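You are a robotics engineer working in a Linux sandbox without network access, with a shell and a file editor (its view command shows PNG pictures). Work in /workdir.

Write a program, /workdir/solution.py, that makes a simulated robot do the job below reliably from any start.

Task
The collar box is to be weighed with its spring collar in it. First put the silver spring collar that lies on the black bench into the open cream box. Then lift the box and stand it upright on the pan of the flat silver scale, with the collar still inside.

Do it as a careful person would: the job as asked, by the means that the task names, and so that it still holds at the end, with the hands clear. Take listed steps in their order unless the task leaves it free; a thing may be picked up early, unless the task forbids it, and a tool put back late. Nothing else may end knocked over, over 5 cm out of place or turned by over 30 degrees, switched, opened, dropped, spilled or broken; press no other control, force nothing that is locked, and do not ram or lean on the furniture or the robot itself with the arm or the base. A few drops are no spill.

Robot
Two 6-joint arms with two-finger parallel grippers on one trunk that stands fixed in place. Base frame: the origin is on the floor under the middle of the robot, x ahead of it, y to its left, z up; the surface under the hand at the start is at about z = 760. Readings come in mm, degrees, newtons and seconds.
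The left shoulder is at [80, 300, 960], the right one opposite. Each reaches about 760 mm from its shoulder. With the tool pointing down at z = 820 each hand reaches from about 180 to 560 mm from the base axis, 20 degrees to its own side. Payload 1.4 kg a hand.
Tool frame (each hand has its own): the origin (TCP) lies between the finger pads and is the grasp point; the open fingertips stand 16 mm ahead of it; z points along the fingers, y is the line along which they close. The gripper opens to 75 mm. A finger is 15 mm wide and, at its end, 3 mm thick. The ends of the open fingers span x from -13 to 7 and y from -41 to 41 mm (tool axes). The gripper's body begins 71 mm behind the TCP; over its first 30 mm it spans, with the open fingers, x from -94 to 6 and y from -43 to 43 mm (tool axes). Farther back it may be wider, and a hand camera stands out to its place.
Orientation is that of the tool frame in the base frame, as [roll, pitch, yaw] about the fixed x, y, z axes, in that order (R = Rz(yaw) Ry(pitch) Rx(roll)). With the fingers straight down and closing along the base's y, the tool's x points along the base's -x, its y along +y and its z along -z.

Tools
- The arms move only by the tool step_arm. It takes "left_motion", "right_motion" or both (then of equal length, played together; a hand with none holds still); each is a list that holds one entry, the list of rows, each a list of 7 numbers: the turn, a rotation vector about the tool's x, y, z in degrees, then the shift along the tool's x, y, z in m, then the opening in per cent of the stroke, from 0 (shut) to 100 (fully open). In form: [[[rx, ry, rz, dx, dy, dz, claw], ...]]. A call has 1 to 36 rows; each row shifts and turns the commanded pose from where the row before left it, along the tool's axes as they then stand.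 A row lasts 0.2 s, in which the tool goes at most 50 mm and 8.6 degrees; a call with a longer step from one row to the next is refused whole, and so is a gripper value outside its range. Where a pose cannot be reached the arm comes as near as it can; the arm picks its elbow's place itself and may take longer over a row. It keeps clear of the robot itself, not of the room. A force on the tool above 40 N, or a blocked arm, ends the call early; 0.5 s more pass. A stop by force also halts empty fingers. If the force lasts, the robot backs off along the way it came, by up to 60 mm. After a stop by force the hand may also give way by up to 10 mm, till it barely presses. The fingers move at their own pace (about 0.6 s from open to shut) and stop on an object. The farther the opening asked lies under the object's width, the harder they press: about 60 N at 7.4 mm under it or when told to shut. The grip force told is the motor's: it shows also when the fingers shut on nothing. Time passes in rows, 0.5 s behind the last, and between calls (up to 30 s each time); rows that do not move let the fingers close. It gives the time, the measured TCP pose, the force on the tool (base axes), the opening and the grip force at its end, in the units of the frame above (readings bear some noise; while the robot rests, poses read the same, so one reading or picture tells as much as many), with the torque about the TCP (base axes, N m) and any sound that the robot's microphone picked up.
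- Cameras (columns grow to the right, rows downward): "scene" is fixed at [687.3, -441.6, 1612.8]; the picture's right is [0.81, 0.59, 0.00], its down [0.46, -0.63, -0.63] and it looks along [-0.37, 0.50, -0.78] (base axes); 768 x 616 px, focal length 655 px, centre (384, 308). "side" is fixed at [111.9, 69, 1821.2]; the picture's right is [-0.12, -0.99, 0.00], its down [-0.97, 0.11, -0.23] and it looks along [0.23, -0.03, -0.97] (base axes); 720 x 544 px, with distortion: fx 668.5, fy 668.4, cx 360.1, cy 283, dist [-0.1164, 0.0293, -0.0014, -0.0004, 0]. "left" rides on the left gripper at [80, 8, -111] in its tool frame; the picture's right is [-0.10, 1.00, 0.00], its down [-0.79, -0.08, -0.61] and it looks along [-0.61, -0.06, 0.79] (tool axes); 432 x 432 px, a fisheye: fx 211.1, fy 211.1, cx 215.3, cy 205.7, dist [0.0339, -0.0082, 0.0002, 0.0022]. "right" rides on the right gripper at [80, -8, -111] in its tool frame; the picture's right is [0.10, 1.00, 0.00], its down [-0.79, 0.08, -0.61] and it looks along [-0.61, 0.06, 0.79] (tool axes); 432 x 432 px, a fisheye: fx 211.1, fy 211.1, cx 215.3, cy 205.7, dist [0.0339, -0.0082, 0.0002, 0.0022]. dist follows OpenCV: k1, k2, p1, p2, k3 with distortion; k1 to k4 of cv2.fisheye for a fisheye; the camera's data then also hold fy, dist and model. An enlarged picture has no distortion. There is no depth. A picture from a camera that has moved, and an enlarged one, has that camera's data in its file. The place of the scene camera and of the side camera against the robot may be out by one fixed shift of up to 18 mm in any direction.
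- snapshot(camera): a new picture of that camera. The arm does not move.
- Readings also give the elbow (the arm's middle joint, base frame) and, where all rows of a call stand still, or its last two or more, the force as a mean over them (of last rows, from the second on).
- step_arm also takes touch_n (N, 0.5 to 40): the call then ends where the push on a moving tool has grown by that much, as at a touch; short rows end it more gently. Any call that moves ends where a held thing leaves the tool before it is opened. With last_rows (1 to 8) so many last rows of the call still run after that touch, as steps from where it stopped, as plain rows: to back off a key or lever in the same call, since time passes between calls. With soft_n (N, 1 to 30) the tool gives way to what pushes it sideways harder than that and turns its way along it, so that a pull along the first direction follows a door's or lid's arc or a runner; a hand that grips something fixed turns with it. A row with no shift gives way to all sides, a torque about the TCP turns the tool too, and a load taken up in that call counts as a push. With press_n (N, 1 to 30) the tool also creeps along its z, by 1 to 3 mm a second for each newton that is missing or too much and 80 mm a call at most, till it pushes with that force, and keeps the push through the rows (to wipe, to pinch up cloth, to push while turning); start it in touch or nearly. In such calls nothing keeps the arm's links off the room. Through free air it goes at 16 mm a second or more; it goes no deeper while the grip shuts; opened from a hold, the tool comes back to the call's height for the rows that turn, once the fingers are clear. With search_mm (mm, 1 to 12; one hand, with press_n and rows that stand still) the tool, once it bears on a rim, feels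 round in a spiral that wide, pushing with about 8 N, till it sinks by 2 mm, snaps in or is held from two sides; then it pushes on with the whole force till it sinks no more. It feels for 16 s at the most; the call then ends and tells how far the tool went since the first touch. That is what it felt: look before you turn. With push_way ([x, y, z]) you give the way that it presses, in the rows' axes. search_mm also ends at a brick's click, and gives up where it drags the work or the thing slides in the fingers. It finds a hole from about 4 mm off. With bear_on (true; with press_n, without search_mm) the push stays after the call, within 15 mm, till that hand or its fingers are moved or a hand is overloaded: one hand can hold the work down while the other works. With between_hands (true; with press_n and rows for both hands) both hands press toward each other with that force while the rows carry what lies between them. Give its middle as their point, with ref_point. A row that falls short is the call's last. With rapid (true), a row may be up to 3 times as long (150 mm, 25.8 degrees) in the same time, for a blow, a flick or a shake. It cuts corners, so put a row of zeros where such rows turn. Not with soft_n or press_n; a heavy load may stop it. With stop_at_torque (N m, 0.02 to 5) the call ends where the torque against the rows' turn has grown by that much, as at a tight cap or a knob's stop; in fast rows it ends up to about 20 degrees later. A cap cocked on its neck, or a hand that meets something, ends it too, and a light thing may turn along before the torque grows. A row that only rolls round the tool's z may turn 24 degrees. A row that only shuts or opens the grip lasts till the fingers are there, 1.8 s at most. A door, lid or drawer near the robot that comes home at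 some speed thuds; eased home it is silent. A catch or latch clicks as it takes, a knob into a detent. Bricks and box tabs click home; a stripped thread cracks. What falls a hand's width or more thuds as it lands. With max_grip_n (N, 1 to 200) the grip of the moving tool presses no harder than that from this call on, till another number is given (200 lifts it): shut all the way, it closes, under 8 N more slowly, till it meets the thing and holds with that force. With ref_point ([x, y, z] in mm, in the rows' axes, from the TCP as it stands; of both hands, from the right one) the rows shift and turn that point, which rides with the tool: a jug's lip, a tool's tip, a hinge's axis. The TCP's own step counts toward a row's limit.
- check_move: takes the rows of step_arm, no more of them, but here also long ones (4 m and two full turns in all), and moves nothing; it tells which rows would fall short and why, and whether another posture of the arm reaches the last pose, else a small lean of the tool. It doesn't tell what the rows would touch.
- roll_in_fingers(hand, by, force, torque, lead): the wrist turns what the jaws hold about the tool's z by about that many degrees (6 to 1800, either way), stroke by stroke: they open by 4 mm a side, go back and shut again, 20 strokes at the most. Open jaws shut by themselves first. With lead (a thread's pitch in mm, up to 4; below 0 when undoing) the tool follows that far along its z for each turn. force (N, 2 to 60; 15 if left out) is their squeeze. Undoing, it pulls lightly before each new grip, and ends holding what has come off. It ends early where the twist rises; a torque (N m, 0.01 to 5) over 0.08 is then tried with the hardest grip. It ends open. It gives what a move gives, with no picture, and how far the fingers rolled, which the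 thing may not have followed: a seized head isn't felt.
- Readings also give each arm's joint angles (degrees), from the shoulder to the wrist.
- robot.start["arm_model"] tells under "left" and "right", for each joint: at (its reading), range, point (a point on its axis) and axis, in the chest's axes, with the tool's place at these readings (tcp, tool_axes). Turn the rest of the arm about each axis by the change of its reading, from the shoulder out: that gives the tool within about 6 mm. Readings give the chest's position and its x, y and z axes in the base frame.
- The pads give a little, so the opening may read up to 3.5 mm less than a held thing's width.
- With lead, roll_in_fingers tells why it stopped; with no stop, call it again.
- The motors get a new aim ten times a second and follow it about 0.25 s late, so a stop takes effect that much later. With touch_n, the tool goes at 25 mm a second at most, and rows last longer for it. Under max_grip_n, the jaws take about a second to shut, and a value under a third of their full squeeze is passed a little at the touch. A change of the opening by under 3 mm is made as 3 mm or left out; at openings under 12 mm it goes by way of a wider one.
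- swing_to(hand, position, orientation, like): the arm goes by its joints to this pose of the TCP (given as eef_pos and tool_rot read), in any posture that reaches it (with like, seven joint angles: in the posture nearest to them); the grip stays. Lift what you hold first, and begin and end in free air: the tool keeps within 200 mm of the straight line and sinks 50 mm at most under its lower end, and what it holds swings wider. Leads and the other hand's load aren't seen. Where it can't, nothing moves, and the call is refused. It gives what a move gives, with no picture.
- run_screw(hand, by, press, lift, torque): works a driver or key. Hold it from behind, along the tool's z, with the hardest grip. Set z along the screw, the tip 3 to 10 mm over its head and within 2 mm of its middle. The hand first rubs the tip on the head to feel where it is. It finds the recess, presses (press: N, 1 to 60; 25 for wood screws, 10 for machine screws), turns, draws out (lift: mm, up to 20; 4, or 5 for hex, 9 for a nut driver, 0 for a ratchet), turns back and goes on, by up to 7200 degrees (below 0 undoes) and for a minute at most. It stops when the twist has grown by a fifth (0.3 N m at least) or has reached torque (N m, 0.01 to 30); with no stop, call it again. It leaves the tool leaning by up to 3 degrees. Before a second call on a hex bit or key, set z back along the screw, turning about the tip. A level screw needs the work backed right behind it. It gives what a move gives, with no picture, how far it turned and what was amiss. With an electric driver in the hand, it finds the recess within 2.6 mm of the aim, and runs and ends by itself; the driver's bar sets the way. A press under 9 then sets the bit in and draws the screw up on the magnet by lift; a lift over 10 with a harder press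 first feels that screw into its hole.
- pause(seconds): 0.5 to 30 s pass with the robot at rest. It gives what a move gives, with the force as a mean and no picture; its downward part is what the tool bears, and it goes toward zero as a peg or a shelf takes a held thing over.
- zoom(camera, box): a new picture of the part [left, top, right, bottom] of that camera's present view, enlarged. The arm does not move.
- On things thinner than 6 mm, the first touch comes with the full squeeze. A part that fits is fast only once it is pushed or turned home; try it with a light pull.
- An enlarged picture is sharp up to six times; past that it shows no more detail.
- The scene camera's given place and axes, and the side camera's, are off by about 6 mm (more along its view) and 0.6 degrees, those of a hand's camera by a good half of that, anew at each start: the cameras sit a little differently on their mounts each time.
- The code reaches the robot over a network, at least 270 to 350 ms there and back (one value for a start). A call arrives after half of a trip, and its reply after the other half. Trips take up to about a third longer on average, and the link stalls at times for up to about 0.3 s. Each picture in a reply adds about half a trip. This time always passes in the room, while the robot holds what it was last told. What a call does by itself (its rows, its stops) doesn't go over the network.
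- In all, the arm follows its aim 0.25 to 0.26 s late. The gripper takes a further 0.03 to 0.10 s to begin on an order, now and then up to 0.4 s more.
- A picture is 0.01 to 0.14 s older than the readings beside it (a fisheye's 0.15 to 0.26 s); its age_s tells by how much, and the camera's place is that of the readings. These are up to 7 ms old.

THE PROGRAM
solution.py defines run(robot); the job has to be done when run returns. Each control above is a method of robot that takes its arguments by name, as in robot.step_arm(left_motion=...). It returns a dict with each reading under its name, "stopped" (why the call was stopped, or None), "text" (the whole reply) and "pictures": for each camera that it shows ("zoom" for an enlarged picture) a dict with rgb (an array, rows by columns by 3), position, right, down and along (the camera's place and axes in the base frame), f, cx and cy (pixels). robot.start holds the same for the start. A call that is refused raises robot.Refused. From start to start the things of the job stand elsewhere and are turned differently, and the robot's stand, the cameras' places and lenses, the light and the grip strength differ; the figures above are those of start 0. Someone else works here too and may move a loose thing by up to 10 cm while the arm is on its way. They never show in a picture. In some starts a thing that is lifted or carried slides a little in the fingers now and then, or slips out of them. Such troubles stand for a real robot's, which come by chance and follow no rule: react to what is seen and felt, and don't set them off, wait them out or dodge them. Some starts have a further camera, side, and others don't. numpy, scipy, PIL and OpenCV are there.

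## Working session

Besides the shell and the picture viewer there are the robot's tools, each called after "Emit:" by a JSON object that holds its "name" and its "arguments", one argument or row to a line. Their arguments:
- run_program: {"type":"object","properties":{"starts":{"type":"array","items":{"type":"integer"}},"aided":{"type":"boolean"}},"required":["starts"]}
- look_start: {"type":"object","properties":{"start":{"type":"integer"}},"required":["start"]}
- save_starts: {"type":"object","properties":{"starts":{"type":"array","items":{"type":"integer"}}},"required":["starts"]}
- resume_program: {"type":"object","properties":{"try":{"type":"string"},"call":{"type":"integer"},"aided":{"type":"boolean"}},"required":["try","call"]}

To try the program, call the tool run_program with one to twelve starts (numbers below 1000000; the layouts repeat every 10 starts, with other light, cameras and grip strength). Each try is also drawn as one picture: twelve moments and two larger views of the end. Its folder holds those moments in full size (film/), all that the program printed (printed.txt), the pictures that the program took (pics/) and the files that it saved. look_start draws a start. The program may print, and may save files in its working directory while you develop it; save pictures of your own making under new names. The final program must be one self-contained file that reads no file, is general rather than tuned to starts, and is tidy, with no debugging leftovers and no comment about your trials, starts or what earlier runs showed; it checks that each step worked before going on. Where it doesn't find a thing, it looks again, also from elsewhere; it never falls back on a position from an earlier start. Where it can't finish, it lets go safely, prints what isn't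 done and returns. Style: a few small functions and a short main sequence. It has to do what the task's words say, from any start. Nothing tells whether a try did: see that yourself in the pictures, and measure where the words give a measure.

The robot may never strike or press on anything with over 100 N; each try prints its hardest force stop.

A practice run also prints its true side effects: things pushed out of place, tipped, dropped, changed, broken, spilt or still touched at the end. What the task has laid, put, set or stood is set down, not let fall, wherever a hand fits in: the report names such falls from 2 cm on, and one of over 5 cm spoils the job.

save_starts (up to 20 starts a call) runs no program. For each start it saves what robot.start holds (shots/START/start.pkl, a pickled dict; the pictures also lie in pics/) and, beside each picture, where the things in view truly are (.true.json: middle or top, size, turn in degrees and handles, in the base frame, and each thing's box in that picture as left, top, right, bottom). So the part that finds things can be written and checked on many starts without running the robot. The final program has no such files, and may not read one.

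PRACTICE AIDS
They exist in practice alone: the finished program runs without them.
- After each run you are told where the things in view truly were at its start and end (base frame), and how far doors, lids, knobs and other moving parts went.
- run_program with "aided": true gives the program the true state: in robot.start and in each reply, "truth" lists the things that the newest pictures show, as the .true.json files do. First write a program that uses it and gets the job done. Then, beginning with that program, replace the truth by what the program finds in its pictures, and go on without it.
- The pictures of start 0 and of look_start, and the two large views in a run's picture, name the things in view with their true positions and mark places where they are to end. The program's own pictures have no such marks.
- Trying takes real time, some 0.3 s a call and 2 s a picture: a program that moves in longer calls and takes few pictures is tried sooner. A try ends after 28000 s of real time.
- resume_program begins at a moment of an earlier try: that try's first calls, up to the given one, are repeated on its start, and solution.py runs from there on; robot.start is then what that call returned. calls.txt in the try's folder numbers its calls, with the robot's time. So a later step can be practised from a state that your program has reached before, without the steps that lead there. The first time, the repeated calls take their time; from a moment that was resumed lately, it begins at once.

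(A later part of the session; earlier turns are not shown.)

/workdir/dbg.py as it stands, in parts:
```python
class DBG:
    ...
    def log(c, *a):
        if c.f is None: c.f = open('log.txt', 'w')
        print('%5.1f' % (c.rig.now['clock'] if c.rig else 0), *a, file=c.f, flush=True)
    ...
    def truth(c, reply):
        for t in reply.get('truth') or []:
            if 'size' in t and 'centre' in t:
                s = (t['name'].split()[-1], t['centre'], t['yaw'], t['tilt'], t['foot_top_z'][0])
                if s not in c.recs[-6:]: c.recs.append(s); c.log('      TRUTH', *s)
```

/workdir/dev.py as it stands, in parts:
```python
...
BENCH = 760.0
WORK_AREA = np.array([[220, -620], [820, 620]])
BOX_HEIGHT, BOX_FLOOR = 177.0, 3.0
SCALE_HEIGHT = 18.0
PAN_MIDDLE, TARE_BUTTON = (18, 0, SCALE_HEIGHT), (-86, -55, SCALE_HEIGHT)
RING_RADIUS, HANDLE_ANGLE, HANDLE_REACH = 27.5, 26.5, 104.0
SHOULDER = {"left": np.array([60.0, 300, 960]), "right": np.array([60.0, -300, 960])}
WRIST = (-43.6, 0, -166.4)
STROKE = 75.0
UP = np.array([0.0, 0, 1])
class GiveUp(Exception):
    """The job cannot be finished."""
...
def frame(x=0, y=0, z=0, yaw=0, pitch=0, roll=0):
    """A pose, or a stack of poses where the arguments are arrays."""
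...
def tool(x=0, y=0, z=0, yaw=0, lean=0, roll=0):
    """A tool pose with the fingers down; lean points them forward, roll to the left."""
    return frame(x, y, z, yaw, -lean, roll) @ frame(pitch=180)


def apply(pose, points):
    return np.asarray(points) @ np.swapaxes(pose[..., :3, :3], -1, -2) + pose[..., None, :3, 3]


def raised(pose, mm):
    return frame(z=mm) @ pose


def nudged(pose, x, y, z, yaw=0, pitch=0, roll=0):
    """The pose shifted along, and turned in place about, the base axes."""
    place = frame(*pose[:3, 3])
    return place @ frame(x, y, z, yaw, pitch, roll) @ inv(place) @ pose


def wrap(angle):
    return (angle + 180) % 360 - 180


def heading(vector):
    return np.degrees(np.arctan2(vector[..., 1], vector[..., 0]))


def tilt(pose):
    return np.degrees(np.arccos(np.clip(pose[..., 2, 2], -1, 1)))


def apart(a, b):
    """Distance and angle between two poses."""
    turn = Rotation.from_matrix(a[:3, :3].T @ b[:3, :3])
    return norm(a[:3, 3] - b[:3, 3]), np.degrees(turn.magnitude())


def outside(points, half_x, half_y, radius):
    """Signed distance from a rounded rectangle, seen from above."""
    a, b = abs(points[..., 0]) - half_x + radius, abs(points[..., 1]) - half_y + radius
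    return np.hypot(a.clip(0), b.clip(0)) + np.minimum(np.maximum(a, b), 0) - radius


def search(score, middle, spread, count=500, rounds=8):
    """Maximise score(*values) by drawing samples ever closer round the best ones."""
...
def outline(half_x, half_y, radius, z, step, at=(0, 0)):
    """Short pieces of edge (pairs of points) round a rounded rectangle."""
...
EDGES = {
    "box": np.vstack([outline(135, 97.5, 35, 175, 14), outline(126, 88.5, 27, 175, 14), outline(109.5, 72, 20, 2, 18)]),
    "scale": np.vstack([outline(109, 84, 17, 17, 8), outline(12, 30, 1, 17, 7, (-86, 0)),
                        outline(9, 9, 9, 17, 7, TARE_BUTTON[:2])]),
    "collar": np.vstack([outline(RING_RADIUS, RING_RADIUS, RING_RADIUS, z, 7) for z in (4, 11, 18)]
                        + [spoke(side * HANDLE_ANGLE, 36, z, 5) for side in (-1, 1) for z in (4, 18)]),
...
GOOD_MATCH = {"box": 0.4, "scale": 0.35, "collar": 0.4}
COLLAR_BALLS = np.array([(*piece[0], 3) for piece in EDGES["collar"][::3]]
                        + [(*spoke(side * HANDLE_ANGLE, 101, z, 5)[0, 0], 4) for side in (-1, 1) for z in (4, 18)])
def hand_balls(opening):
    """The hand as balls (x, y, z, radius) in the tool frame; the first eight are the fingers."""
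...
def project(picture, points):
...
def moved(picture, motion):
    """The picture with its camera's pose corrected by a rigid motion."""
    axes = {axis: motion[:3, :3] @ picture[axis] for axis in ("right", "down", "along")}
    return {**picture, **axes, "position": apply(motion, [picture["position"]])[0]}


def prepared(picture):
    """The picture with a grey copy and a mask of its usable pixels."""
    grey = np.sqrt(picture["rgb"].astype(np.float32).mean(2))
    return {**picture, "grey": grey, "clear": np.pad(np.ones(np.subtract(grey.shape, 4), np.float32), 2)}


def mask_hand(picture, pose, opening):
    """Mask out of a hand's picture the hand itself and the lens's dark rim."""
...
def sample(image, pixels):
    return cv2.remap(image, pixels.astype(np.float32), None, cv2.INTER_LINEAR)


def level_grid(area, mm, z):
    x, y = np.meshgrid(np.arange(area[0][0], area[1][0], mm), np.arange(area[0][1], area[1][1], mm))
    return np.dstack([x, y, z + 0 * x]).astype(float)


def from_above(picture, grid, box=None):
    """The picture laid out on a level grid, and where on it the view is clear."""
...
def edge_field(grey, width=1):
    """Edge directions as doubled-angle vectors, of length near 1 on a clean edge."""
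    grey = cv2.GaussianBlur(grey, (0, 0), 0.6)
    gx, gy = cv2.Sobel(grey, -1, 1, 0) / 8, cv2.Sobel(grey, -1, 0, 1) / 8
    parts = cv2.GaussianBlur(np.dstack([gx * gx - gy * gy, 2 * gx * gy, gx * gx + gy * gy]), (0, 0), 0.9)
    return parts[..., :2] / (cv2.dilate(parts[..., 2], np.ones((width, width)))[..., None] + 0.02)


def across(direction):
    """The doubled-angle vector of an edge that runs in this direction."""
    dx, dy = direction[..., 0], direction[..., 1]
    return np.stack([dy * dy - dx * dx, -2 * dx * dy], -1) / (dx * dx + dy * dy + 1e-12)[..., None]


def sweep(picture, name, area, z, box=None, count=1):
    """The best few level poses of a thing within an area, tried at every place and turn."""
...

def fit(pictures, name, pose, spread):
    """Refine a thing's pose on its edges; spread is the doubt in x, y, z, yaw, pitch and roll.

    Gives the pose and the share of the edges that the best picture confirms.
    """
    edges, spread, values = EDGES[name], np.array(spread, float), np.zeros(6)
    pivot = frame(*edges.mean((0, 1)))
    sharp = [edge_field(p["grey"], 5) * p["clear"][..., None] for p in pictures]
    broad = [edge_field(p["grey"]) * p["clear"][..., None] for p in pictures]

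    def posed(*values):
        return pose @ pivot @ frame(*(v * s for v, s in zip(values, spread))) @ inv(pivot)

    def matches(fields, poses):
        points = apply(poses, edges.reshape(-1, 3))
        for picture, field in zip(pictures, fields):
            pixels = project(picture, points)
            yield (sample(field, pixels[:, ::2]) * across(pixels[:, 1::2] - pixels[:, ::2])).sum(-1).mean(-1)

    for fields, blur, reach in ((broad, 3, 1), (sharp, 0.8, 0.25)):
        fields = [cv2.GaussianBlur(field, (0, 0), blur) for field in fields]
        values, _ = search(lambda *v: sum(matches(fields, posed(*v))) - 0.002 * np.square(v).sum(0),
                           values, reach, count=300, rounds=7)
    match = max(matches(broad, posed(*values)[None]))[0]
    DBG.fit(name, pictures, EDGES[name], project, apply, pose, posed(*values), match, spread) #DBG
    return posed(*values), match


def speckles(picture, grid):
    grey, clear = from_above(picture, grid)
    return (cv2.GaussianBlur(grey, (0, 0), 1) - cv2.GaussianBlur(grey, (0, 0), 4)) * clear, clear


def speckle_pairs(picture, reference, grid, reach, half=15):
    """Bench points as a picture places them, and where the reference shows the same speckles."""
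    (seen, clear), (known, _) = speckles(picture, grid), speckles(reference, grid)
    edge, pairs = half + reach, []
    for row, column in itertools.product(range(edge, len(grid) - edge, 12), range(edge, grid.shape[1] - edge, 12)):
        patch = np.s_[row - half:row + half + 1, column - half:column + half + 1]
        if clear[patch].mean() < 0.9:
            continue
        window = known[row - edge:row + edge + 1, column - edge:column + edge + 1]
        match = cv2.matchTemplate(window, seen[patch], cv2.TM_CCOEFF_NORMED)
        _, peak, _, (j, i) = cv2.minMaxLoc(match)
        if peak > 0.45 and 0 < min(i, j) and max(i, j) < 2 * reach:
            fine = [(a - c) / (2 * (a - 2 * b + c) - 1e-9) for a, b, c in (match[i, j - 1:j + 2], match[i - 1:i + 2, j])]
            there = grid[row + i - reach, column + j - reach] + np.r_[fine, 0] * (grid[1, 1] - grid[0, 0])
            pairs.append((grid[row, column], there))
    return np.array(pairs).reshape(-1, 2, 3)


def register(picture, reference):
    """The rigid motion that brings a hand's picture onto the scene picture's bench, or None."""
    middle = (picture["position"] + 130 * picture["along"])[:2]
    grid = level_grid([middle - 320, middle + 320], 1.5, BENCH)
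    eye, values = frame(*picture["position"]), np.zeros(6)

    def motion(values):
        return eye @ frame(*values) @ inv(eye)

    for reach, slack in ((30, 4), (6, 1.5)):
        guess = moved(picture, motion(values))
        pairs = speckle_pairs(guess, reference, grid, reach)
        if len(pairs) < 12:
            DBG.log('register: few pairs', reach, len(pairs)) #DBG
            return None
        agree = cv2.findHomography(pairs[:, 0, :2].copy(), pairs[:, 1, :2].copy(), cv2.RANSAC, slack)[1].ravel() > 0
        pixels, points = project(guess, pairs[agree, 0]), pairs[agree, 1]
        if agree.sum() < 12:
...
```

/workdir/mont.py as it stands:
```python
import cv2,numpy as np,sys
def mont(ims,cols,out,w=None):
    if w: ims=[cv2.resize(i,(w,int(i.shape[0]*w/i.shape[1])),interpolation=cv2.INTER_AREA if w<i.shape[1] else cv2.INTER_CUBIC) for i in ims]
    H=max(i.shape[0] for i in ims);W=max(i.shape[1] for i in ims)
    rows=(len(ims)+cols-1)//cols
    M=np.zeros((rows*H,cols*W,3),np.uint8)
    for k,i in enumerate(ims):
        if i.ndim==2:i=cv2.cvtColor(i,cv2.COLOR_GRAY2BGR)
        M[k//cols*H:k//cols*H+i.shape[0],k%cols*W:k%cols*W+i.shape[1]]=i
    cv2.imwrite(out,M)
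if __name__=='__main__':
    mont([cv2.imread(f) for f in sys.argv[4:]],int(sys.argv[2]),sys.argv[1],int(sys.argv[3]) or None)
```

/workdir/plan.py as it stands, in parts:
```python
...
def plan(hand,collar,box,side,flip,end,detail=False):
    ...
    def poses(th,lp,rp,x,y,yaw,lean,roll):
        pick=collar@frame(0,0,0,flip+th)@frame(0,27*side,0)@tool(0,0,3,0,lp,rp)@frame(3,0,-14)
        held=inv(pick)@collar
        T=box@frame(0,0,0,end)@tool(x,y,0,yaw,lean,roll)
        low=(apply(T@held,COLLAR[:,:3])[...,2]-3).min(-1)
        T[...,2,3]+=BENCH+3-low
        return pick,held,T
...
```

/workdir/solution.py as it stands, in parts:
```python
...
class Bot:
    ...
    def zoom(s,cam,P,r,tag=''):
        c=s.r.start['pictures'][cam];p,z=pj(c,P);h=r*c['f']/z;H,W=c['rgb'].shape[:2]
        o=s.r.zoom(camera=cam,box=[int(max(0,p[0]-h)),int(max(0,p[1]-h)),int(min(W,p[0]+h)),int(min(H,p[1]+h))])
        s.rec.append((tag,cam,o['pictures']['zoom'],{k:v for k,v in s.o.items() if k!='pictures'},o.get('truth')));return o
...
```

View /workdir/v/c.png

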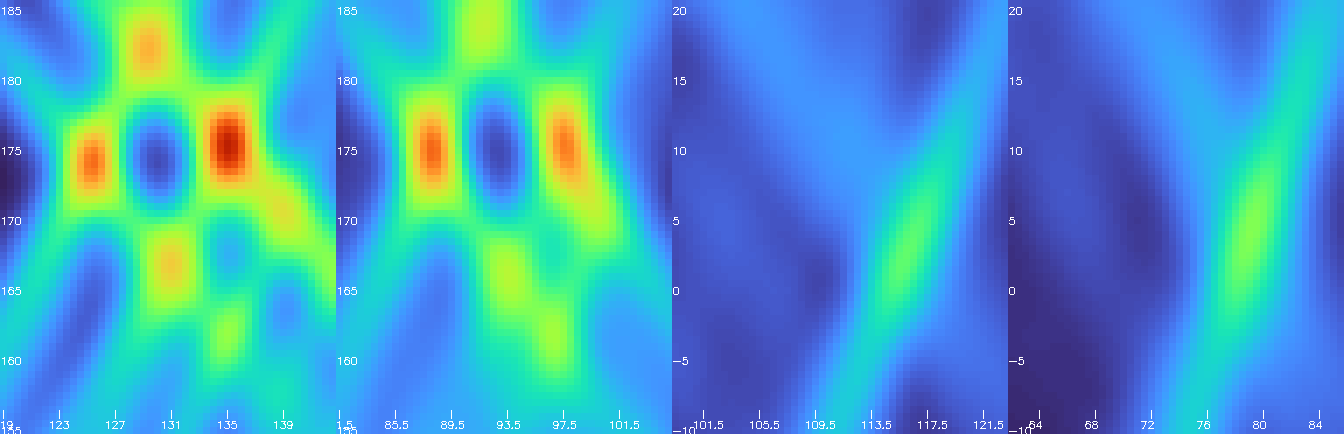

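```bash
cd /workdir; python3 - <<'E'
s=open('dev.py').read()
s=s.replace('''np.vstack([outline(135, 97.5, 35, 175, 14), outline(126, 88.5, 27, 175, 14), outline(109.5, 72, 20, 2, 18)]),''','''np.vstack([outline(*BOX_RIM, 175, 12), outline(*BOX_MOUTH, 175, 12), outline(*BOX_FOOT, 3, 16)]),''')
s=s.replace('''BOX_HEIGHT, BOX_FLOOR = 177.0, 3.0
''','''BOX_HEIGHT, BOX_FLOOR, WALL_SLOPE = 177.0, 3.0, 0.065
BOX_RIM, BOX_MOUTH, BOX_FOOT, BOX_LATCHES = (135, 97.5, 35), (125.3, 88, 27), (115.5, 78.5, 22), (155, 45, 5)
''')
a=s.index('def fit(');b=s.index('def speckles')
s=s[:a]+'''def fit(picture, name, pose, doubt):
    """Refine a thing's pose on its edges; doubt is in x, y, z, yaw, pitch and roll.

    Gives the pose and the share of its edges that the picture confirms.
    """
    edges, values = EDGES[name], np.zeros(6)
    pivot = frame(*edges.mean((0, 1)))
    broad, sharp = (edge_field(picture["grey"], width) * picture["clear"][..., None] for width in (1, 5))

    def posed(*values):
        return pose @ pivot @ frame(*(v * d for v, d in zip(values, doubt))) @ inv(pivot)

    def match(field, poses):
        pixels = project(picture, apply(poses, edges.reshape(-1, 3)))
        return (sample(field, pixels[:, ::2]) * across(pixels[:, 1::2] - pixels[:, ::2])).sum(-1).mean(-1)

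    for field, blur, spread in ((broad, 3, 1), (sharp, 0.8, 0.25)):
        field = cv2.GaussianBlur(field, (0, 0), blur)
        values, _ = search(lambda *v: match(field, posed(*v)) - 0.002 * np.square(v).sum(0), values, spread)
    DBG.fit(name, [picture], edges, project, apply, pose, posed(*values), match(broad, posed(*values)[None])[0], doubt) #DBG
    return posed(*values), match(broad, posed(*values)[None])[0]


'''+s[b:]
a=s.index('def speckles')
s=s[:a]+'''def speckles(picture, grid):
    """The bench's fine pattern on a level grid, blank where something bright is in the way."""
    grey, clear = from_above(picture, grid)
    ground = cv2.morphologyEx(grey, cv2.MORPH_OPEN, np.ones((7, 7)))
    clear &= cv2.dilate(ground, np.ones((7, 7))) < 1.35 * np.percentile(ground[clear] if clear.any() else ground, 35)
    return (cv2.GaussianBlur(grey, (0, 0), 1) - cv2.GaussianBlur(grey, (0, 0), 4)) * clear, clear


def speckle_pairs(picture, reference, grid, reach, half=15):
    """Bench points as a picture places them, and where the reference shows the same speckles."""
    (seen, clear), (known, _) = speckles(picture, grid), speckles(reference, grid)
    edge, pairs = half + reach, []
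    for row, column in itertools.product(range(edge, len(grid) - edge, 12), range(edge, grid.shape[1] - edge, 12)):
        patch = np.s_[row - half:row + half + 1, column - half:column + half + 1]
        if clear[patch].mean() < 0.8:
            continue
        window = known[row - edge:row + edge + 1, column - edge:column + edge + 1]
        match = cv2.matchTemplate(window, seen[patch], cv2.TM_CCOEFF_NORMED)
        _, peak, _, (j, i) = cv2.minMaxLoc(match)
        if peak > 0.45 and 0 < min(i, j) and max(i, j) < 2 * reach:
            fine = [(a - c) / (2 * (a - 2 * b + c) - 1e-9) for a, b, c in (match[i, j - 1:j + 2], match[i - 1:i + 2, j])]
            there = grid[row + i - reach, column + j - reach] + np.r_[fine, 0] * (grid[1, 1] - grid[0, 0])
            pairs.append((grid[row, column], there))
    return np.array(pairs).reshape(-1, 2, 3)


def register(picture, reference, doubt):
    """The motion that lays a hand's picture onto the scene's bench; none if too few speckles agree.

    doubt is how many mm the camera's place may be off.
    """
    middle = (picture["position"] + 130 * picture["along"])[:2]
    grid = level_grid([middle - 320, middle + 320], 1.5, BENCH)
    eye, values = frame(*picture["position"]), np.zeros(6)

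    def motion(values):
        return eye @ frame(*values) @ inv(eye)

    def misfit(values):
        errors = project(moved(picture, motion(values)), points) - pixels
        return np.r_[errors.ravel(), values * [2, 2, 2, 10, 10, 10] / doubt]

    for reach, slack, needed in ((10 + doubt, 4, 12), (6, 2, 12), (4, 1.5, 40)):
        guess = moved(picture, motion(values))
        pairs = speckle_pairs(guess, reference, grid, reach)
        flat = pairs[..., :2].astype(np.float32)
        if len(pairs) >= needed:
            pairs = pairs[cv2.findHomography(flat[:, 0], flat[:, 1], cv2.RANSAC, slack)[1].ravel() > 0]
        if len(pairs) < needed:
            DBG.log('register: few', reach, len(flat), len(pairs)) #DBG
            return np.eye(4)
        pixels, points = project(guess, pairs[:, 0]), pairs[:, 1]
        values = least_squares(misfit, values, loss="soft_l1").x
    DBG.log('register', np.round(values, 1), len(flat), len(pairs)) #DBG
    return motion(values)


# ---------------------------------------------------------------- reach and room

def wrist_frame(hand, pose):
    """The frame at the wrist that follows the tool but for its last turn; x points away from the arm."""
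    place, along = apply(pose, [WRIST])[..., 0, :], pose[..., :3, 2]
    outward = np.cross(along, np.cross(UP, place - SHOULDER[hand]))
    outward /= norm(outward, axis=-1, keepdims=True)
    wrist = pose.copy()
    wrist[..., :3, :] = np.stack([outward, np.cross(along, outward), along, place], -1)
    return wrist


def posture(hand, pose):
    """For a pose as read: the slack to the arm's limits in mm, the last joint's angle, balls round the wrist."""
    upper_arm, forearm, link = 264, 252, 74
    wrist = wrist_frame(hand, pose)
    offset = wrist[..., :3, 3] - SHOULDER[hand]
    radial = offset * [1, 1, 0] / norm(offset[..., :2], axis=-1, keepdims=True)
    ahead, down = (pose[..., :3, 2] * radial).sum(-1), pose[..., 2, 2]
    pitch = np.arctan2(down, ahead)
    out, high = (offset * radial).sum(-1) - 20 - link * np.cos(pitch), offset[..., 2] - link * np.sin(pitch)
    span = np.hypot(out, high)
    cosine = (span ** 2 + forearm ** 2 - upper_arm ** 2) / (2 * span * forearm)
    slope = np.arctan2(high, out) - np.arccos(cosine.clip(-1, 1))
    bend, sway = np.degrees(slope - pitch) - 13.8, np.degrees(np.arccos(np.hypot(ahead, down).clip(0, 1)))
    twist = wrap(heading((inv(wrist) @ pose)[..., :3, 0]) + 180)
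    slack = np.min([511 - span, span - 130, 3 * (87 - abs(bend)), 3 * (117 - abs(twist)), 3 * (80 - sway)], 0)
    joint = SHOULDER[hand] + (out + 20)[..., None] * radial + high[..., None] * UP
    back = -np.cos(slope)[..., None] * radial - np.sin(slope)[..., None] * UP
    centres = np.concatenate([apply(wrist, [(40, 0, 0), (75, 0, 0)]),
                              joint[..., None, :] + np.array([[0], [50], [110]]) * back[..., None, :]], -2)
    return slack, twist, with_radii(centres, [36, 40, 48, 36, 36])


def with_radii(centres, radii):
    return np.concatenate([centres, np.broadcast_to(radii, centres.shape[:-1])[..., None]], -1)


def placed(pose, balls):
    return with_radii(apply(pose, balls[..., :3]), balls[..., 3])


def gap_outside(box, balls):
    """The least distance of balls from the box, taken as solid."""
    points = apply(inv(box), balls[..., :3])
    aside, above = np.minimum(outside(points, *BOX_RIM), outside(points, *BOX_LATCHES)), points[..., 2] - BOX_HEIGHT
    gap = np.hypot(aside.clip(0), above.clip(0)) + np.minimum(np.maximum(aside, above), 0)
    return (gap - balls[..., 3]).min(-1)


def gap_inside(box, balls):
    """The least distance from the box's walls of balls that are in it or over it."""
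    points = apply(inv(box), balls[..., :3])
    above = points[..., 2] - BOX_HEIGHT
    within = WALL_SLOPE * above.clip(max=0) - outside(points, *BOX_MOUTH)
    gap = np.hypot(within.clip(0), above.clip(0)) + np.minimum(np.maximum(within, above), 0)
    return (gap - balls[..., 3]).min(-1)


def steps(poses, mm=25, degrees=5):
    """The poses with others put between them, so that no step is longer than given."""
    result = [poses[0]]
    for a, b in zip(poses, poses[1:]):
        distance, angle = apart(a, b)
        turn = Rotation.from_matrix(a[:3, :3].T @ b[:3, :3]).as_rotvec()
        for share in np.linspace(0, 1, 1 + int(np.ceil(max(distance / mm, angle / degrees))))[1:]:
            pose = a + share * (b - a)
            pose[:3, :3] = a[:3, :3] @ Rotation.from_rotvec(share * turn).as_matrix()
            result.append(pose)
    return np.array(result)


def leaned_into_reach(hand, pose, slack=0):
    """A pose as read, with the fingers pointed outward just as far as the arm needs to get there."""
    radial = frame(*pose[:3, 3], heading(pose[:3, 3] - SHOULDER[hand]))
    choices = radial @ frame(pitch=-np.arange(60)) @ inv(radial) @ pose
    return choices[posture(hand, choices)[0].clip(max=slack).argmax()]


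# ---------------------------------------------------------------- the robot

class Arm:
    """One arm, moved and read in true poses."""

    def __init__(self, cell, hand):
        self.cell, self.hand = cell, hand
        self.shift, self.skew = np.eye(4), np.eye(4)
        self.aim, self.opening = self.read(), STROKE
        self.collar = None

    def reading(self, name):
        return self.cell.readings[f"{self.hand}_{name}"]

    def read(self):
        return frame(*self.reading("eef_pos"), *self.reading("tool_rot")[::-1])

    def as_true(self, read):
        wrist = wrist_frame(self.hand, read)
        return self.shift @ wrist @ self.skew @ inv(wrist) @ read

    def as_read(self, pose):
        pose = inv(self.shift) @ pose
        wrist = wrist_frame(self.hand, pose)
        return wrist @ inv(self.skew) @ inv(wrist) @ pose

    def pose(self):
        return self.as_true(self.read())

    def slack(self, pose):
        return posture(self.hand, self.as_read(pose))[0]

    def reachable(self, pose):
        return self.as_true(leaned_into_reach(self.hand, self.as_read(pose), 12))

    def balls(self, pose, opening, collar=None):
        """Balls round the hand, the wrist and the collar, if its pose in the tool frame is given."""
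        parts = [placed(pose, hand_balls(opening)), placed(self.shift, posture(self.hand, self.as_read(pose))[2])]
        return np.concatenate(parts + ([] if collar is None else [placed(pose @ collar, COLLAR_BALLS)]), -2)

    def send(self, rows):
        """Play rows; tells whether they ran to their end."""
        for first in range(0, len(rows), 36):
            chunk = [[*map(float, row), 100 * self.opening / STROKE] for row in rows[first:first + 36]]
            self.cell.readings = self.cell.robot.step_arm(**{f"{self.hand}_motion": [chunk]})
            DBG.log(' ', self.hand, len(chunk), DBG.p(self.pose(), 1), 'F', np.round(self.reading('force')), 'w', self.reading('width'), self.reading('gripper_force'), self.cell.readings['stopped'] or '', [l[:150] for l in self.cell.readings['text'].split('\\n') if 'reach' in l or 'sound' in l or 'heard' in l] or '') #DBG
            if self.cell.readings["stopped"]:
                self.aim = self.read()
                return False
        return True

    def move(self, goals, mm=25, unload=False):
        """Go through the goals. The command keeps its lead over the soft joints, unless told to unload."""
        read = self.read()
        lead = frame(*self.aim[:3, 3]) @ inv(frame(*read[:3, 3]))
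        turn = inv(read) @ inv(lead) @ self.aim
        aims = [lead @ goal @ turn for goal in steps([read, *map(self.as_read, goals)], mm)[1:]]
        if unload:
            aims[-1:] = [self.as_read(goals[-1])]
        aims = steps([self.aim, *(leaned_into_reach(self.hand, aim) for aim in aims)], 1.3 * mm, 8)
        changes = inv(aims[:-1]) @ aims[1:]
        self.aim = aims[-1]
        return self.send([np.r_[Rotation.from_matrix(c[:3, :3]).as_rotvec(degrees=True), c[:3, 3] / 1000] for c in changes])

    def settle(self, goals, mm=25, within=2.5):
        """Go through the goals, then correct what is left of the way to the last."""
        DBG.log('to', DBG.p(goals[-1], 1)) #DBG
        free = self.move(goals, mm)
        for _ in range(2):
            if free and apart(self.pose(), goals[-1])[0] > within:
                free = self.move(goals[-1:], mm)
        return free

    def travel(self, goal, within=4):
        """Go to a goal in free air, as high as it takes to clear the box."""
        start, goal, box = self.pose(), self.reachable(goal), self.cell.things.get("box")
        twists = [posture(self.hand, self.as_read(pose))[1] for pose in (start, goal)]
        lowest = max(start[2, 3], goal[2, 3], BENCH + 80)
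        for top in np.arange(lowest, max(lowest + 1, BENCH + 330), 20):
            corners = [raised(pose, top - pose[2, 3]) for pose in (start, goal)]
            if abs(twists[0] - twists[1]) > 150:
                middle = (corners[0][:3, 3] + corners[1][:3, 3]) / 2
                corners.insert(1, tool(*middle, heading(middle - SHOULDER[self.hand])))
            route = np.array([self.reachable(pose) for pose in steps([start, *corners, goal])])
            gaps = [np.inf] if box is None else gap_outside(box, self.balls(route, self.opening, self.collar))
            if min(gaps) >= min(35, gaps[0] - 3, gaps[-1] - 3):
                break
        return self.settle([*route[1:-1], goal], within=within)

    def park(self):
        side = np.sign(SHOULDER[self.hand][1])
        home = self.reachable(tool(290, side * 360, BENCH + 270, side * 15))
        if apart(self.pose(), home)[0] > 40:
            self.travel(home, within=30)

    def grip(self, opening):
        """Open or shut the fingers; gives the width that they reach."""
        self.opening = opening
        self.send(np.zeros((3, 6)))
        return self.reading("width")

    def holds(self):
        """Whether something is still between the fingers, given a moment to shut on it again."""
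        if self.reading("gripper_force") < 10:
            self.grip(0)
        return self.reading("width") > 2

    def calibrated(self, picture, read, width, doubt):
        """This hand's picture with its true camera pose; learns the readings' error from the bench."""
        picture, error = prepared(picture), self.as_true(read) @ inv(read)
        mask_hand(picture, read, width)
        error = register(moved(picture, error), self.cell.reference, doubt) @ error
        wrist = wrist_frame(self.hand, read)
        self.shift = frame(*(error @ wrist - wrist)[:3, 3])
        self.skew = inv(wrist) @ inv(self.shift) @ error @ wrist
        return moved(picture, error)

    def look(self):
        reply = self.cell.robot.snapshot(camera=self.hand)
        DBG.truth(reply) #DBG
        return self.calibrated(reply["pictures"][self.hand], self.read(), self.reading("width"), 6)


class Cell:
    """The robot with its arms, the scene camera and the poses of the things as last seen."""

    def __init__(self, robot):
        self.robot, self.readings, self.things = robot, robot.start, {}
        DBG.rig = type('R', (), {'now': property(lambda s: self.readings)})() #DBG
        self.scene_error, self.reference = np.eye(4), None
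        self.arms = [Arm(self, hand) for hand in ("right", "left")]

    def scene(self, near=None, radius=0):
        """A new picture of the scene camera, enlarged round a pose if one is given."""
        if near is None:
            picture = self.robot.snapshot(camera="scene")["pictures"]["scene"]
        else:
            size = np.array(self.reference["grey"].shape[::-1])
            half = np.minimum(radius * self.reference["f"] / norm(near[:3, 3] - self.reference["position"]), size / 2)
            middle = project(self.reference, near[:3, 3] + 40 * UP).clip(half, size - half)
            reply = self.robot.zoom(camera="scene", box=[int(v) for v in (*(middle - half), *(middle + half))])
            DBG.truth(reply) #DBG
            picture = reply["pictures"]["zoom"]
        return moved(prepared(picture), self.scene_error)

    def park(self):
        for arm in self.arms:
            arm.park()


# ---------------------------------------------------------------- finding the things

LEVEL, LOOSE = (4, 4, 0, 3, 0, 0), (6, 6, 8, 2, 3, 3)


def round_about(pose, mm):
    return pose[:2, 3] + np.array([[-mm], [mm]])


def calibrate(cell):
    """Park the arms; set the scene camera's height by the box's size, and the hands by the bench."""
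    first = [(cell.robot.start["pictures"][arm.hand], arm.read(), arm.reading("width")) for arm in cell.arms]
    cell.park()
    cell.reference = cell.scene()
    guess, = sweep(cell.reference, "box", WORK_AREA, BENCH)
    box, match = fit(cell.scene(guess, 260), "box", guess, (8, 8, 15, 2, 0, 0))
    if match > GOOD_MATCH["box"]:
        cell.scene_error = frame(z=BENCH - box[2, 3])
        cell.reference = moved(cell.reference, cell.scene_error)
    for arm, view in zip(cell.arms, first):
        arm.calibrated(*view, 22)


def spot(cell, picture, name, area, doubt, enlarge=False):
    """Look for a thing within an area of a picture; keeps its pose and tells whether it was there."""
    box = None if name == "box" else cell.things.get("box")
    best, best_match = None, GOOD_MATCH[name]
    for guess in sweep(picture, name, area, BENCH, box, 3):
        pose, match = fit(cell.scene(guess, 220) if enlarge else picture, name, guess, doubt)
        if match > best_match:
            best, best_match = pose, match
        if match > GOOD_MATCH[name] + 0.2:
            break
    if best is not None:
        cell.things[name] = best
    return best is not None


def find(cell, name):
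    """Look for a thing with the scene camera, then with the hands from several places."""
    if spot(cell, cell.scene(), name, WORK_AREA, LOOSE if name == "box" else LEVEL, enlarge=True):
        return True
    for arm in cell.arms[::1 if name == "collar" else -1]:
        side = np.sign(SHOULDER[arm.hand][1])
        for x, y in ((400, 300), (520, 300), (420, 120), (400, 430)):
            view, box = arm.reachable(tool(x, side * y, BENCH + 150)), cell.things.get("box")
            if box is None or gap_outside(box, arm.balls(view, arm.opening)) < 40:
                view = raised(view, 110)
            arm.travel(view, within=30)
            if spot(cell, arm.look(), name, WORK_AREA, LOOSE if name == "box" else LEVEL):
                arm.park()
                return True
        arm.park()
    return False


def locate(cell, *names):
    cell.park()
    for name in names:
        if not find(cell, name):
            raise GiveUp(f"the {name} was not found")


def check_box(cell, arm):
    """Look at the box once more from over it; tells whether it still stands where it was expected."""
    expected = cell.things["box"]
    picture = cell.scene(expected, 300)
    guess, = sweep(picture, "box", round_about(expected, 130), expected[2, 3])
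    if apart(guess, expected)[0] > 20:
        return fit(picture, "box", guess, LOOSE)[1] < GOOD_MATCH["box"]
    pose, match = fit(arm.look(), "box", expected, (6, 6, 5, 1.5, 1.2, 1.2))
    if match > 0.25:
        cell.things["box"] = pose
    return True


def collar_in_box(cell, arm):
    """Look into the box for the collar's wires against the plain floor."""
    box = cell.things["box"]
    toward = heading(box[:3, 3] - SHOULDER[arm.hand])
    arm.travel(frame(*box[:3, 3], toward) @ tool(-30, 0, BOX_HEIGHT + 70), within=30)
    picture = arm.look()
    box, _ = fit(picture, "box", box, (8, 8, 5, 2, 1.5, 1.5))
    floor = level_grid([(-104, -68), (104, 68)], 1, BOX_FLOOR + 8)
    grey, clear = from_above(picture, apply(box, floor))
    eye = apply(inv(box), [picture["position"]])[0]
    at_rim = floor + (eye - floor) * (BOX_HEIGHT - floor[..., 2:]) / (eye[2] - floor[..., 2:])
    clear &= (outside(at_rim, *BOX_MOUTH) < -6) & (outside(floor, 104, 68, 22) < 0)
    wires = cv2.morphologyEx(grey, cv2.MORPH_BLACKHAT, np.ones((11, 11))) > 0.15 * np.median(grey)
    wires &= cv2.erode(clear.astype(np.uint8), np.ones((5, 5))) > 0
    DBG.log('wires', wires.sum(), 'of', clear.sum()); cv2.imwrite('wires%d.png' % DBG.n, np.dstack([grey * 15 * clear, grey * 15, np.maximum(grey * 15, wires * 255)])) #DBG
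    return wires.sum() > 120


# ---------------------------------------------------------------- the collar

SIDES = (0,)
COLLAR_OPENING = {0: (75, 70), 1: (36, 24), -1: (36, 24)}


def collar_grip(side, turn, lean, roll):
    """The tool's pose in the collar's frame, with the fingertips just over the bench."""
    tip = frame(np.clip(lean / 4 - 3, -12, 6), 0, 16)
    return frame(yaw=turn) @ tool(0, side * RING_RADIUS, 3.5, 0, lean, roll) @ inv(tip)


def resting(box, held, x, y, yaw, lean, roll):
    """A tool pose in the box, as low as the held collar and the fingertips allow."""
    pose = tool(x, y, 0, yaw, lean, roll)
    balls = np.concatenate([placed(pose @ held, COLLAR_BALLS), placed(pose, hand_balls(0)[:8])], -2)
    return box @ raised(pose, BOX_FLOOR - (balls[..., 2] - balls[..., 3]).min(-1))


def room(arm, gap, box, pose, opening, held=None):
    """The mm that a pose has to spare: to the box, to the bench and to the arm's limits."""
    balls = arm.balls(pose, opening, held)
    body = balls[..., 8:len(hand_balls(0)), :]
    return np.min([gap(box, balls), (body[..., 2] - body[..., 3]).min(-1) - BENCH, arm.slack(pose) + 8], 0)


def drop_score(arm, box, held, opening, *values):
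    """How roomy a way of laying the collar on the box's floor is, less for one that lays it askew."""
    pose = resting(box, held, *values)
    askew = apply(inv(box) @ pose @ held, [(14, 0, 11)])[..., 0, 2] - 11 - BOX_FLOOR
    return np.minimum(room(arm, gap_inside, box, pose, opening, held), np.minimum(25, 32 - 2 * askew)) - 0.2 * askew


def box_ends(arm, box):
    """The turns of the tool in the box's frame that lay the hand lengthwise in it."""
    toward = heading(box[:3, 3] - SHOULDER[arm.hand]) - heading(box[:3, 0])
    return [end for end in (0, 180) if abs(wrap(end - toward)) < 118]


def plan_pick(cell):
    """The arm and the grip with which the collar is best picked up and laid in, and the room to spare."""
    collar, box, plans = cell.things["collar"], cell.things["box"], []
    for arm, side, flip in itertools.product(cell.arms, SIDES, (0, 180)):
        wide, narrow = COLLAR_OPENING[side]

        def score(turn, lean, roll, *drop):
            grip = collar_grip(side, flip + turn, lean, roll)
            handles = abs(wrap(flip + turn + 90 * side)) if side else 90 - abs(turn)
            return np.min([room(arm, gap_outside, box, collar @ grip, wide), 15 + 2 * (handles - 70),
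                           30 - (1.5 if side else 4) * abs(roll), 85 - 1.5 * abs(lean - 10),
                           drop_score(arm, box, inv(grip), narrow, *drop)], 0) - 0.03 * abs(lean - 15)

        for end in box_ends(arm, box) if norm(collar[:2, 3] - SHOULDER[arm.hand][:2]) < 720 else ():
            values, margin = search(score, [0, 25, 0, 0, 0, end, 25, 0], [12, 15, 3, 35, 15, 10, 18, 10], 600, 14)
            plans.append((margin, arm, side, collar_grip(side, flip + values[0], *values[1:3])))
            DBG.log('pick plan', arm.hand, side, flip, end, round(margin, 1), np.round(values)) #DBG
    if not plans:
        raise GiveUp("the collar is out of reach")
    return max(plans, key=lambda plan: plan[0])


def plan_drop(arm, box, opening):
    """The tool's way, in the box's frame, from over the box down to where the collar lies on its floor."""
    values, margin = max((search(lambda *v: drop_score(arm, box, arm.collar, opening, *v),
                                 [0, 0, end, 25, 0], [35, 15, 10, 18, 10], 500, 10) for end in box_ends(arm, box)),
                         key=lambda found: found[1])
    way = [resting(box, arm.collar, *values)]
    while gap_outside(box, arm.balls(way[-1], opening, arm.collar)) < 30:
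        def score(x, y, *turn):
            pose = nudged(way[-1], x, y, 25, *turn)
            effort = 0.004 * (x * x + y * y) + 0.01 * np.square(turn).sum(0)
            return room(arm, gap_inside, box, pose, opening, arm.collar).clip(max=30) - effort

        x, y, *turn = search(score, np.zeros(5), [6, 6, 3, 4, 4], 200, 5)[0]
        way.append(nudged(way[-1], x, y, 25, *turn))
    DBG.log('drop plan', round(margin, 1), np.round(values), np.round(room(arm, gap_inside, box, np.array(way), opening, arm.collar))) #DBG
    return inv(box) @ np.array(way[::-1])


def pick_collar(cell, arm, side, grip):
    """Take the collar by its ring; tells whether it is in the hand."""
    expected = cell.things["collar"]
    arm.opening = COLLAR_OPENING[side][0]
    if not arm.travel(raised(expected @ grip @ frame(z=-50), 40)):
        return False
    if not spot(cell, arm.look(), "collar", round_about(expected, 30), (4, 4, 2, 4, 1, 1)):
        return False
    distance, angle = apart(cell.things["collar"], expected)
    if distance > 20 or angle > 15:
        return False
    goal = cell.things["collar"] @ grip
    if arm.settle([raised(goal, 32)], 15) and arm.settle([goal], 8):
        arm.grip(0)
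    arm.move([arm.reachable(raised(goal, 70))], 12)
    if arm.opening == 0 and arm.holds():
        arm.collar = inv(grip)
    return arm.collar is not None


def still_holds_collar(arm):
    """Check the grip and see how the collar sits in it."""
    if not arm.holds():
        arm.collar = None
        return False
    seen, match = fit(arm.look(), "collar", arm.pose() @ arm.collar, (5, 3, 4, 8, 12, 5))
    DBG.log('held', DBG.p(inv(arm.collar) @ inv(arm.pose()) @ seen)) #DBG
    if match > GOOD_MATCH["collar"]:
        arm.collar = inv(arm.pose()) @ seen
    return True


def lay_collar(cell, arm, side):
    """Lower the held collar onto the box's floor and draw the hand out; tells whether it got there."""
    opening = COLLAR_OPENING[side][1]
    for _ in range(4):
        if not still_holds_collar(arm):
            return False
        way = plan_drop(arm, cell.things["box"], opening)
        if not arm.travel(cell.things["box"] @ way[0]):
            continue
        if check_box(cell, arm):
            break
        locate(cell, "box")
    else:
        raise GiveUp("the collar could not be brought over the box")
    way = cell.things["box"] @ way
    parts = np.array_split(way, 3)
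    down = all(arm.settle(part, 12, within) for part, within in zip(parts, (3, 3, 2)))
    DBG.truth(cell.robot.snapshot(camera='scene')) #DBG
    arm.grip(opening)
    arm.collar = None
    arm.move([pose for pose in way[::-1] if pose[2, 3] > arm.pose()[2, 3] + 10] or way[:1], 12)
    return down


def put_collar_in_box(cell):
    box_moves = 0
    for _ in range(7):
        locate(cell, "box", "collar")
        margin, arm, side, grip = plan_pick(cell)
        if margin < 8 and box_moves < 2 and bring_box_nearer(cell):
            box_moves += 1
        elif pick_collar(cell, arm, side, grip):
            lay_collar(cell, arm, side)
            if collar_in_box(cell, arm):
                return
    raise GiveUp("the collar could not be put into the box")


# ---------------------------------------------------------------- the box

CARRY_HEIGHT, GRIP_DEPTH = 45, 28


def box_grip(wall, flip, along, lean):
    """The tool's pose in the box's frame when it pinches a long wall."""
    return frame(yaw=wall) @ frame(along, 91, BOX_HEIGHT - GRIP_DEPTH, roll=-5) @ tool(yaw=flip, lean=lean)


def plan_carry(cell, base, cost, stretch):
    """The best arm, grip and goal (in the frame of base) for moving the box, and the slack in reach.

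    cost judges the goals; the first grasp may lie out of easy reach by stretch mm.
    """
    box, plans = cell.things["box"], []
    start = frame(*box[:2, 3], BENCH + CARRY_HEIGHT, heading(box[:3, 0]))
    yaw = heading((inv(base) @ box)[:3, 0])
    for arm, wall, flip in itertools.product(cell.arms, (0, 180), (0, 180)):
        def slack(along, lean, x, y, turn):
            grip, goal = box_grip(wall, flip, along, lean), base @ frame(x, y, CARRY_HEIGHT, yaw + turn)
            halfway = nudged(start, *(goal[..., :3, 3] - start[:3, 3]).T / 2, turn / 2)
            camera = gap_outside(np.eye(4), placed(grip, hand_balls(40)[8:]))
            return np.min([arm.slack(start @ grip) + stretch, arm.slack(halfway @ grip) + stretch / 2,
                           arm.slack(goal @ grip), 3 * camera - 10], 0)

        def score(along, lean, x, y, turn):
            strain = arm.slack(start @ box_grip(wall, flip, along, lean)).clip(max=15)
            return (2 * slack(along, lean, x, y, turn).clip(max=18) + 0.3 * strain - 0.006 * along ** 2
                    - 0.03 * abs(lean - 20) - 0.05 * abs(turn) - cost(frame(x, y, 0, yaw + turn)))

        values, merit = search(score, [0, 20, 15, 0, 0], [25, 20, 25, 25, 50], 500, 12)
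        DBG.log('carry plan', arm.hand, wall, flip, round(merit), round(float(slack(*values))), np.round(values)) if merit > -150 else 0 #DBG
        plans.append((merit, slack(*values), arm, box_grip(wall, flip, *values[:2]), frame(*values[2:4], 0, yaw + values[4])))
    return max(plans, key=lambda plan: plan[0])[1:]


def grasp_box(cell, arm, grip):
    """Pinch the box's wall; tells whether it is in the hand."""
    arm.opening = 50
    hover = raised(cell.things["box"] @ grip, GRIP_DEPTH + 50)
    if not (arm.travel(hover) and check_box(cell, arm)):
        return False
    goal = cell.things["box"] @ grip
    if arm.settle([arm.reachable(raised(goal, mm)) for mm in (GRIP_DEPTH + 25, 0)], 12) and 4 < arm.grip(0) < 20:
        return True
    let_go(arm)
    return False


def let_go(arm):
    arm.grip(50)
    arm.move([arm.reachable(raised(arm.pose(), mm)) for mm in (GRIP_DEPTH + 25, GRIP_DEPTH + 60)], 12)


def carry_box(cell, arm, grip, goal):
    """Lift the box and stand it at goal(picture), which may change with what the hand sees on the way."""
    box = cell.things["box"]
    target = frame(*box[:2, 3], box[2, 3] + CARRY_HEIGHT, heading(box[:3, 0]))
    for _ in range(8):
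        free = arm.settle([arm.reachable(target @ grip)], 12, within=8)
        if not (free and arm.holds()):
            break
        picture = arm.look()
        box, match = fit(picture, "box", arm.pose() @ inv(grip), (5, 4, 6, 2, 4, 4))
        if match > 0.2:
            grip = inv(box) @ arm.pose()
        DBG.log('grip', DBG.p(grip, 1)) #DBG
        box = cell.things["box"] = arm.pose() @ inv(grip)
        place = goal(picture)
        over = raised(place, BENCH + CARRY_HEIGHT - place[2, 3])
        if apart(box, over)[0] < 20 and apart(box, over)[1] < 8:
            if arm.settle([raised(place, 10) @ grip], 8, within=3):
                arm.move([raised(place, -3) @ grip], 5, unload=True)
            break
        if apply(box, EDGES["box"][:, 0])[:, 2].min() < BENCH + CARRY_HEIGHT - 15:
            target = frame(*box[:2, 3], BENCH + CARRY_HEIGHT, heading(box[:3, 0]))
        else:
            target = steps([box, over], 140, 60)[1]
            target = frame(*target[:2, 3], BENCH + CARRY_HEIGHT, heading(target[:3, 0]))
    let_go(arm)


def bring_box_nearer(cell):
    """Stand the box where both arms reach it well; tells whether that is anywhere else than now."""
    locate(cell, "box", "scale")
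    scale, collar = cell.things["scale"], cell.things.get("collar")
    handy = frame(max(470, scale[0, 3] - 70), 0, BENCH)
    others = [apply(scale, EDGES["scale"][::3, 0])] + ([] if collar is None else [apply(collar, EDGES["collar"][::5, 0])])

    def cost(goal):
        crowding = sum((wanted - outside(apply(inv(handy @ goal), points), *BOX_RIM).min(-1)).clip(0)
                       for points, wanted in zip(others, (15, 70)))
        askew = abs(wrap(2 * (heading(goal[..., :3, 0]) - 10))) / 2
        return 0.15 * norm(goal[..., :2, 3], axis=-1) + 0.3 * askew + 3 * crowding + 3 * (-goal[..., 0, 3]).clip(0)

    slack, arm, grip, goal = plan_carry(cell, handy, cost, 90)
    distance, angle = apart(handy @ goal, cell.things["box"])
    if slack < -10 or (distance < 35 and angle < 20):
        return False
    if grasp_box(cell, arm, grip):
        carry_box(cell, arm, grip, lambda picture: handy @ goal)
    return True


def off_pan(goal):
    """How badly a box pose in the scale's frame misses the pan's middle or crowds the tare button."""
    button = outside(apply(inv(goal), [TARE_BUTTON])[..., 0, :], *BOX_FOOT) - 9
    return 0.02 * np.square(goal[..., :2, 3] - PAN_MIDDLE[:2]).sum(-1) + 3 * (20 - button).clip(0)


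def box_on_scale(cell):
    box = inv(cell.things["scale"]) @ cell.things["box"]
    button = outside(apply(inv(box), [TARE_BUTTON])[0], *BOX_FOOT) - 9
    DBG.log('on scale?', DBG.p(box), 'button', round(button)) #DBG
    return tilt(box) < 4 and box[2, 3] > SCALE_HEIGHT / 2 and norm(box[:2, 3] - PAN_MIDDLE[:2]) < 45 and button > 0


def stand_box_on_scale(cell):
    def goal(picture):
        spot(cell, picture, "scale", round_about(cell.things["scale"], 130), (5, 5, 4, 2, 1, 1))
        return cell.things["scale"] @ raised(on_pan, SCALE_HEIGHT)

    locate(cell, "box", "scale")
    for _ in range(6):
        slack, arm, grip, on_pan = plan_carry(cell, cell.things["scale"], off_pan, 25)
        if slack > 0 or not bring_box_nearer(cell):
            if grasp_box(cell, arm, grip):
                carry_box(cell, arm, grip, goal)
        locate(cell, "box")
        if box_on_scale(cell):
            return
        locate(cell, "scale")
    raise GiveUp("the box could not be stood on the scale")


def run(robot):
    cell = Cell(robot)
    try:
        calibrate(cell)
        put_collar_in_box(cell)
        stand_box_on_scale(cell)
    except (GiveUp, robot.Refused) as trouble:
        print(f"Not done: {trouble}")
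    DBG.log('end') #DBG
'''
open('dev.py','w').write(s)
E
cat > mk.sh <<'E'
#!/bin/bash
cd /workdir
if [ "$1" = final ]; then grep -v '#DBG$' dev.py > solution.py; else cat dev.py dbg.py > solution.py; fi
python3 -c "import ast;ast.parse(open('solution.py').read())"
E
chmod +x mk.sh; ./mk.sh dev
cat > tp.py <<'E'
import os,pickle,time,sys
from lib import truth,start
import dev
exec(open('dbg.py').read(),dev.__dict__)
from dev import *
np.set_printoptions(suppress=True,precision=1,linewidth=160)
dev.DBG.log=classmethod(lambda c,*a:print('   ',*a) if '-v' in sys.argv else 0)
if '-k' in sys.argv:
  for f,h in(('runs/003_start2/z.pkl','right'),):
    for tag,c,p,o,tr in pickle.load(open(f,'rb'))[1][::2]:
        R=frame(*o[h+'_eef_pos'],*o[h+'_tool_rot'][::-1]);s,tw,b=posture(h,R);q=o[h+'_joint angles']
        print(q,round(s,1),round(3*(87-q[4]),1),round(tw,1),np.round(norm(b[2,:3]-o[h+'_elbow'])))
for i in range(10):
    t=truth(i);c=t['spring collar'];b=t['A-marked box'];k=t['kitchen scale']
    cell=Cell(type('R',(),{'start':start(i)}))
    cell.things=dict(collar=frame(*c['centre'][:2],BENCH,c['yaw'])@frame(-32,0,0),box=frame(*b['centre'][:2],BENCH,b['yaw']),scale=frame(*k['centre'][:2],BENCH,k['yaw']+90))
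    t0=time.time();m,arm,side,grip=plan_pick(cell);t1=time.time();arm.collar=inv(grip);way=plan_drop(arm,cell.things['box'],COLLAR_OPENING[side][1]);t2=time.time()
    sl,a2,g,goal=plan_carry(cell,cell.things['scale'],off_pan,25)
    print(i,round(m),arm.hand,dev.DBG.p(grip,1),dev.DBG.p(way[-1],1),'|| carry',round(sl),a2.hand,dev.DBG.p(g,1),dev.DBG.p(goal),np.round([t1-t0,t2-t1,time.time()-t2],1))
E
python3 tp.py -k
```

```text
[0.0, 25.1, 0.0, 80.2, 74.5, 90.1, 0.1] 37.4 37.5 0.1 252.0
[0.0, 24.8, 0.0, 80.6, 74.2, 90.0, 0.1] 38.6 38.4 0.0 251.0
[0.5, 24.2, 0.0, 82.0, 73.7, 89.9, -89.4] 39.8 39.9 -89.4 252.0
[-0.4, 23.9, 0.0, 82.4, 73.5, 90.2, 89.5] 40.3 40.5 89.5 252.0
[0.1, 29.7, 0.0, 97.0, 53.1, 90.0, 0.1] 101.8 101.7 0.1 251.0
[0.0, 43.0, 0.0, 79.6, 22.2, 89.9, 0.0] 78.1 194.4 -0.0 252.0
[11.6, 35.6, 0.0, 92.1, 27.3, 92.5, -69.2] 111.1 179.1 -69.2 252.0
[-21.7, 22.6, 0.0, 107.7, 49.6, 90.1, 18.2] 112.4 112.2 18.2 252.0
[0.0, 30.0, 0.0, 96.7, 53.5, 90.1, 0.3] 100.7 100.5 0.3 252.0
0 17 right [4 1 20 | 179.2 35.2 2.8] [-57 -2 22 | 177.6 34.6 3.1] || carry 50 left [0 -91 149 | -178.2 19.9 -5.3] [19 1 0 | 143.6 0.0 0.0] [1.  0.2 1.1]
1 17 right [5 1 20 | -179.7 39.4 3.0] [60 4 22 | 1.8 38.8 3.2] || carry 22 left [-16 91 149 | 3.7 36.1 -6.2] [20 4 0 | -34.9 0.0 0.0] [0.5 0.2 1. ]
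2 17 right [5 0 20 | 173.8 35.0 2.9] [-57 -2 22 | 177.9 34.2 3.5] || carry 33 left [0 -91 149 | -178.2 20.0 -5.3] [19 0 0 | -87.7 0.0 0.0] [1.  0.2 1. ]
3 17 right [5 -0 20 | -173.2 35.3 -2.3] [57 -2 22 | 2.0 34.6 -2.8] || carry 22 left [-2 91 149 | 2.2 24.0 -5.5] [18 1 0 | -37.7 0.0 0.0] [0.8 0.2 1. ]
4 14 right [6 1 19 | -179.2 42.2 1.9] [61 8 31 | 8.2 47.0 3.9] || carry 23 left [-9 91 149 | 2.8 29.0 -5.7] [18 6 0 | -34.2 0.0 0.0] [0.9 0.2 1. ]
5 7 right [4 2 20 | -176.0 35.4 5.1] [44 6 35 | 19.3 43.3 4.5] || carry 20 left [-18 91 149 | 4.1 39.3 -6.5] [20 7 0 | -31.8 0.0 0.0] [0.4 0.2 1. ]
6 17 right [5 0 20 | 173.6 34.9 2.9] [-56 -2 22 | 178.0 34.3 3.2] || carry 22 left [2 -91 149 | -177.1 30.0 -5.8] [18 2 0 | 138.0 0.0 0.0] [0.9 0.2 1. ]
7 17 right [6 1 19 | -176.7 41.8 2.7] [60 8 23 | 2.4 40.7 6.5] || carry 18 left [-18 -91 149 | -4.3 40.4 6.6] [19 1 0 | -36.6 0.0 0.0] [0.5 0.2 1. ]
8 17 right [5 1 20 | -177.4 36.7 2.7] [-58 -3 22 | 179.8 36.0 2.7] || carry 50 right [-0 91 149 | 178.2 19.9 5.3] [19 1 0 | 143.4 0.0 0.0] [0.4 0.2 1. ]
9 7 right [6 -2 20 | 171.6 40.6 -4.3] [39 -19 34 | -17.8 45.5 -13.6] || carry 2 right [-39 91 149 | 5.6 48.1 -7.5] [25 -13 0 | 85.5 0.0 0.0] [1.3 0.3 1. ]
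```

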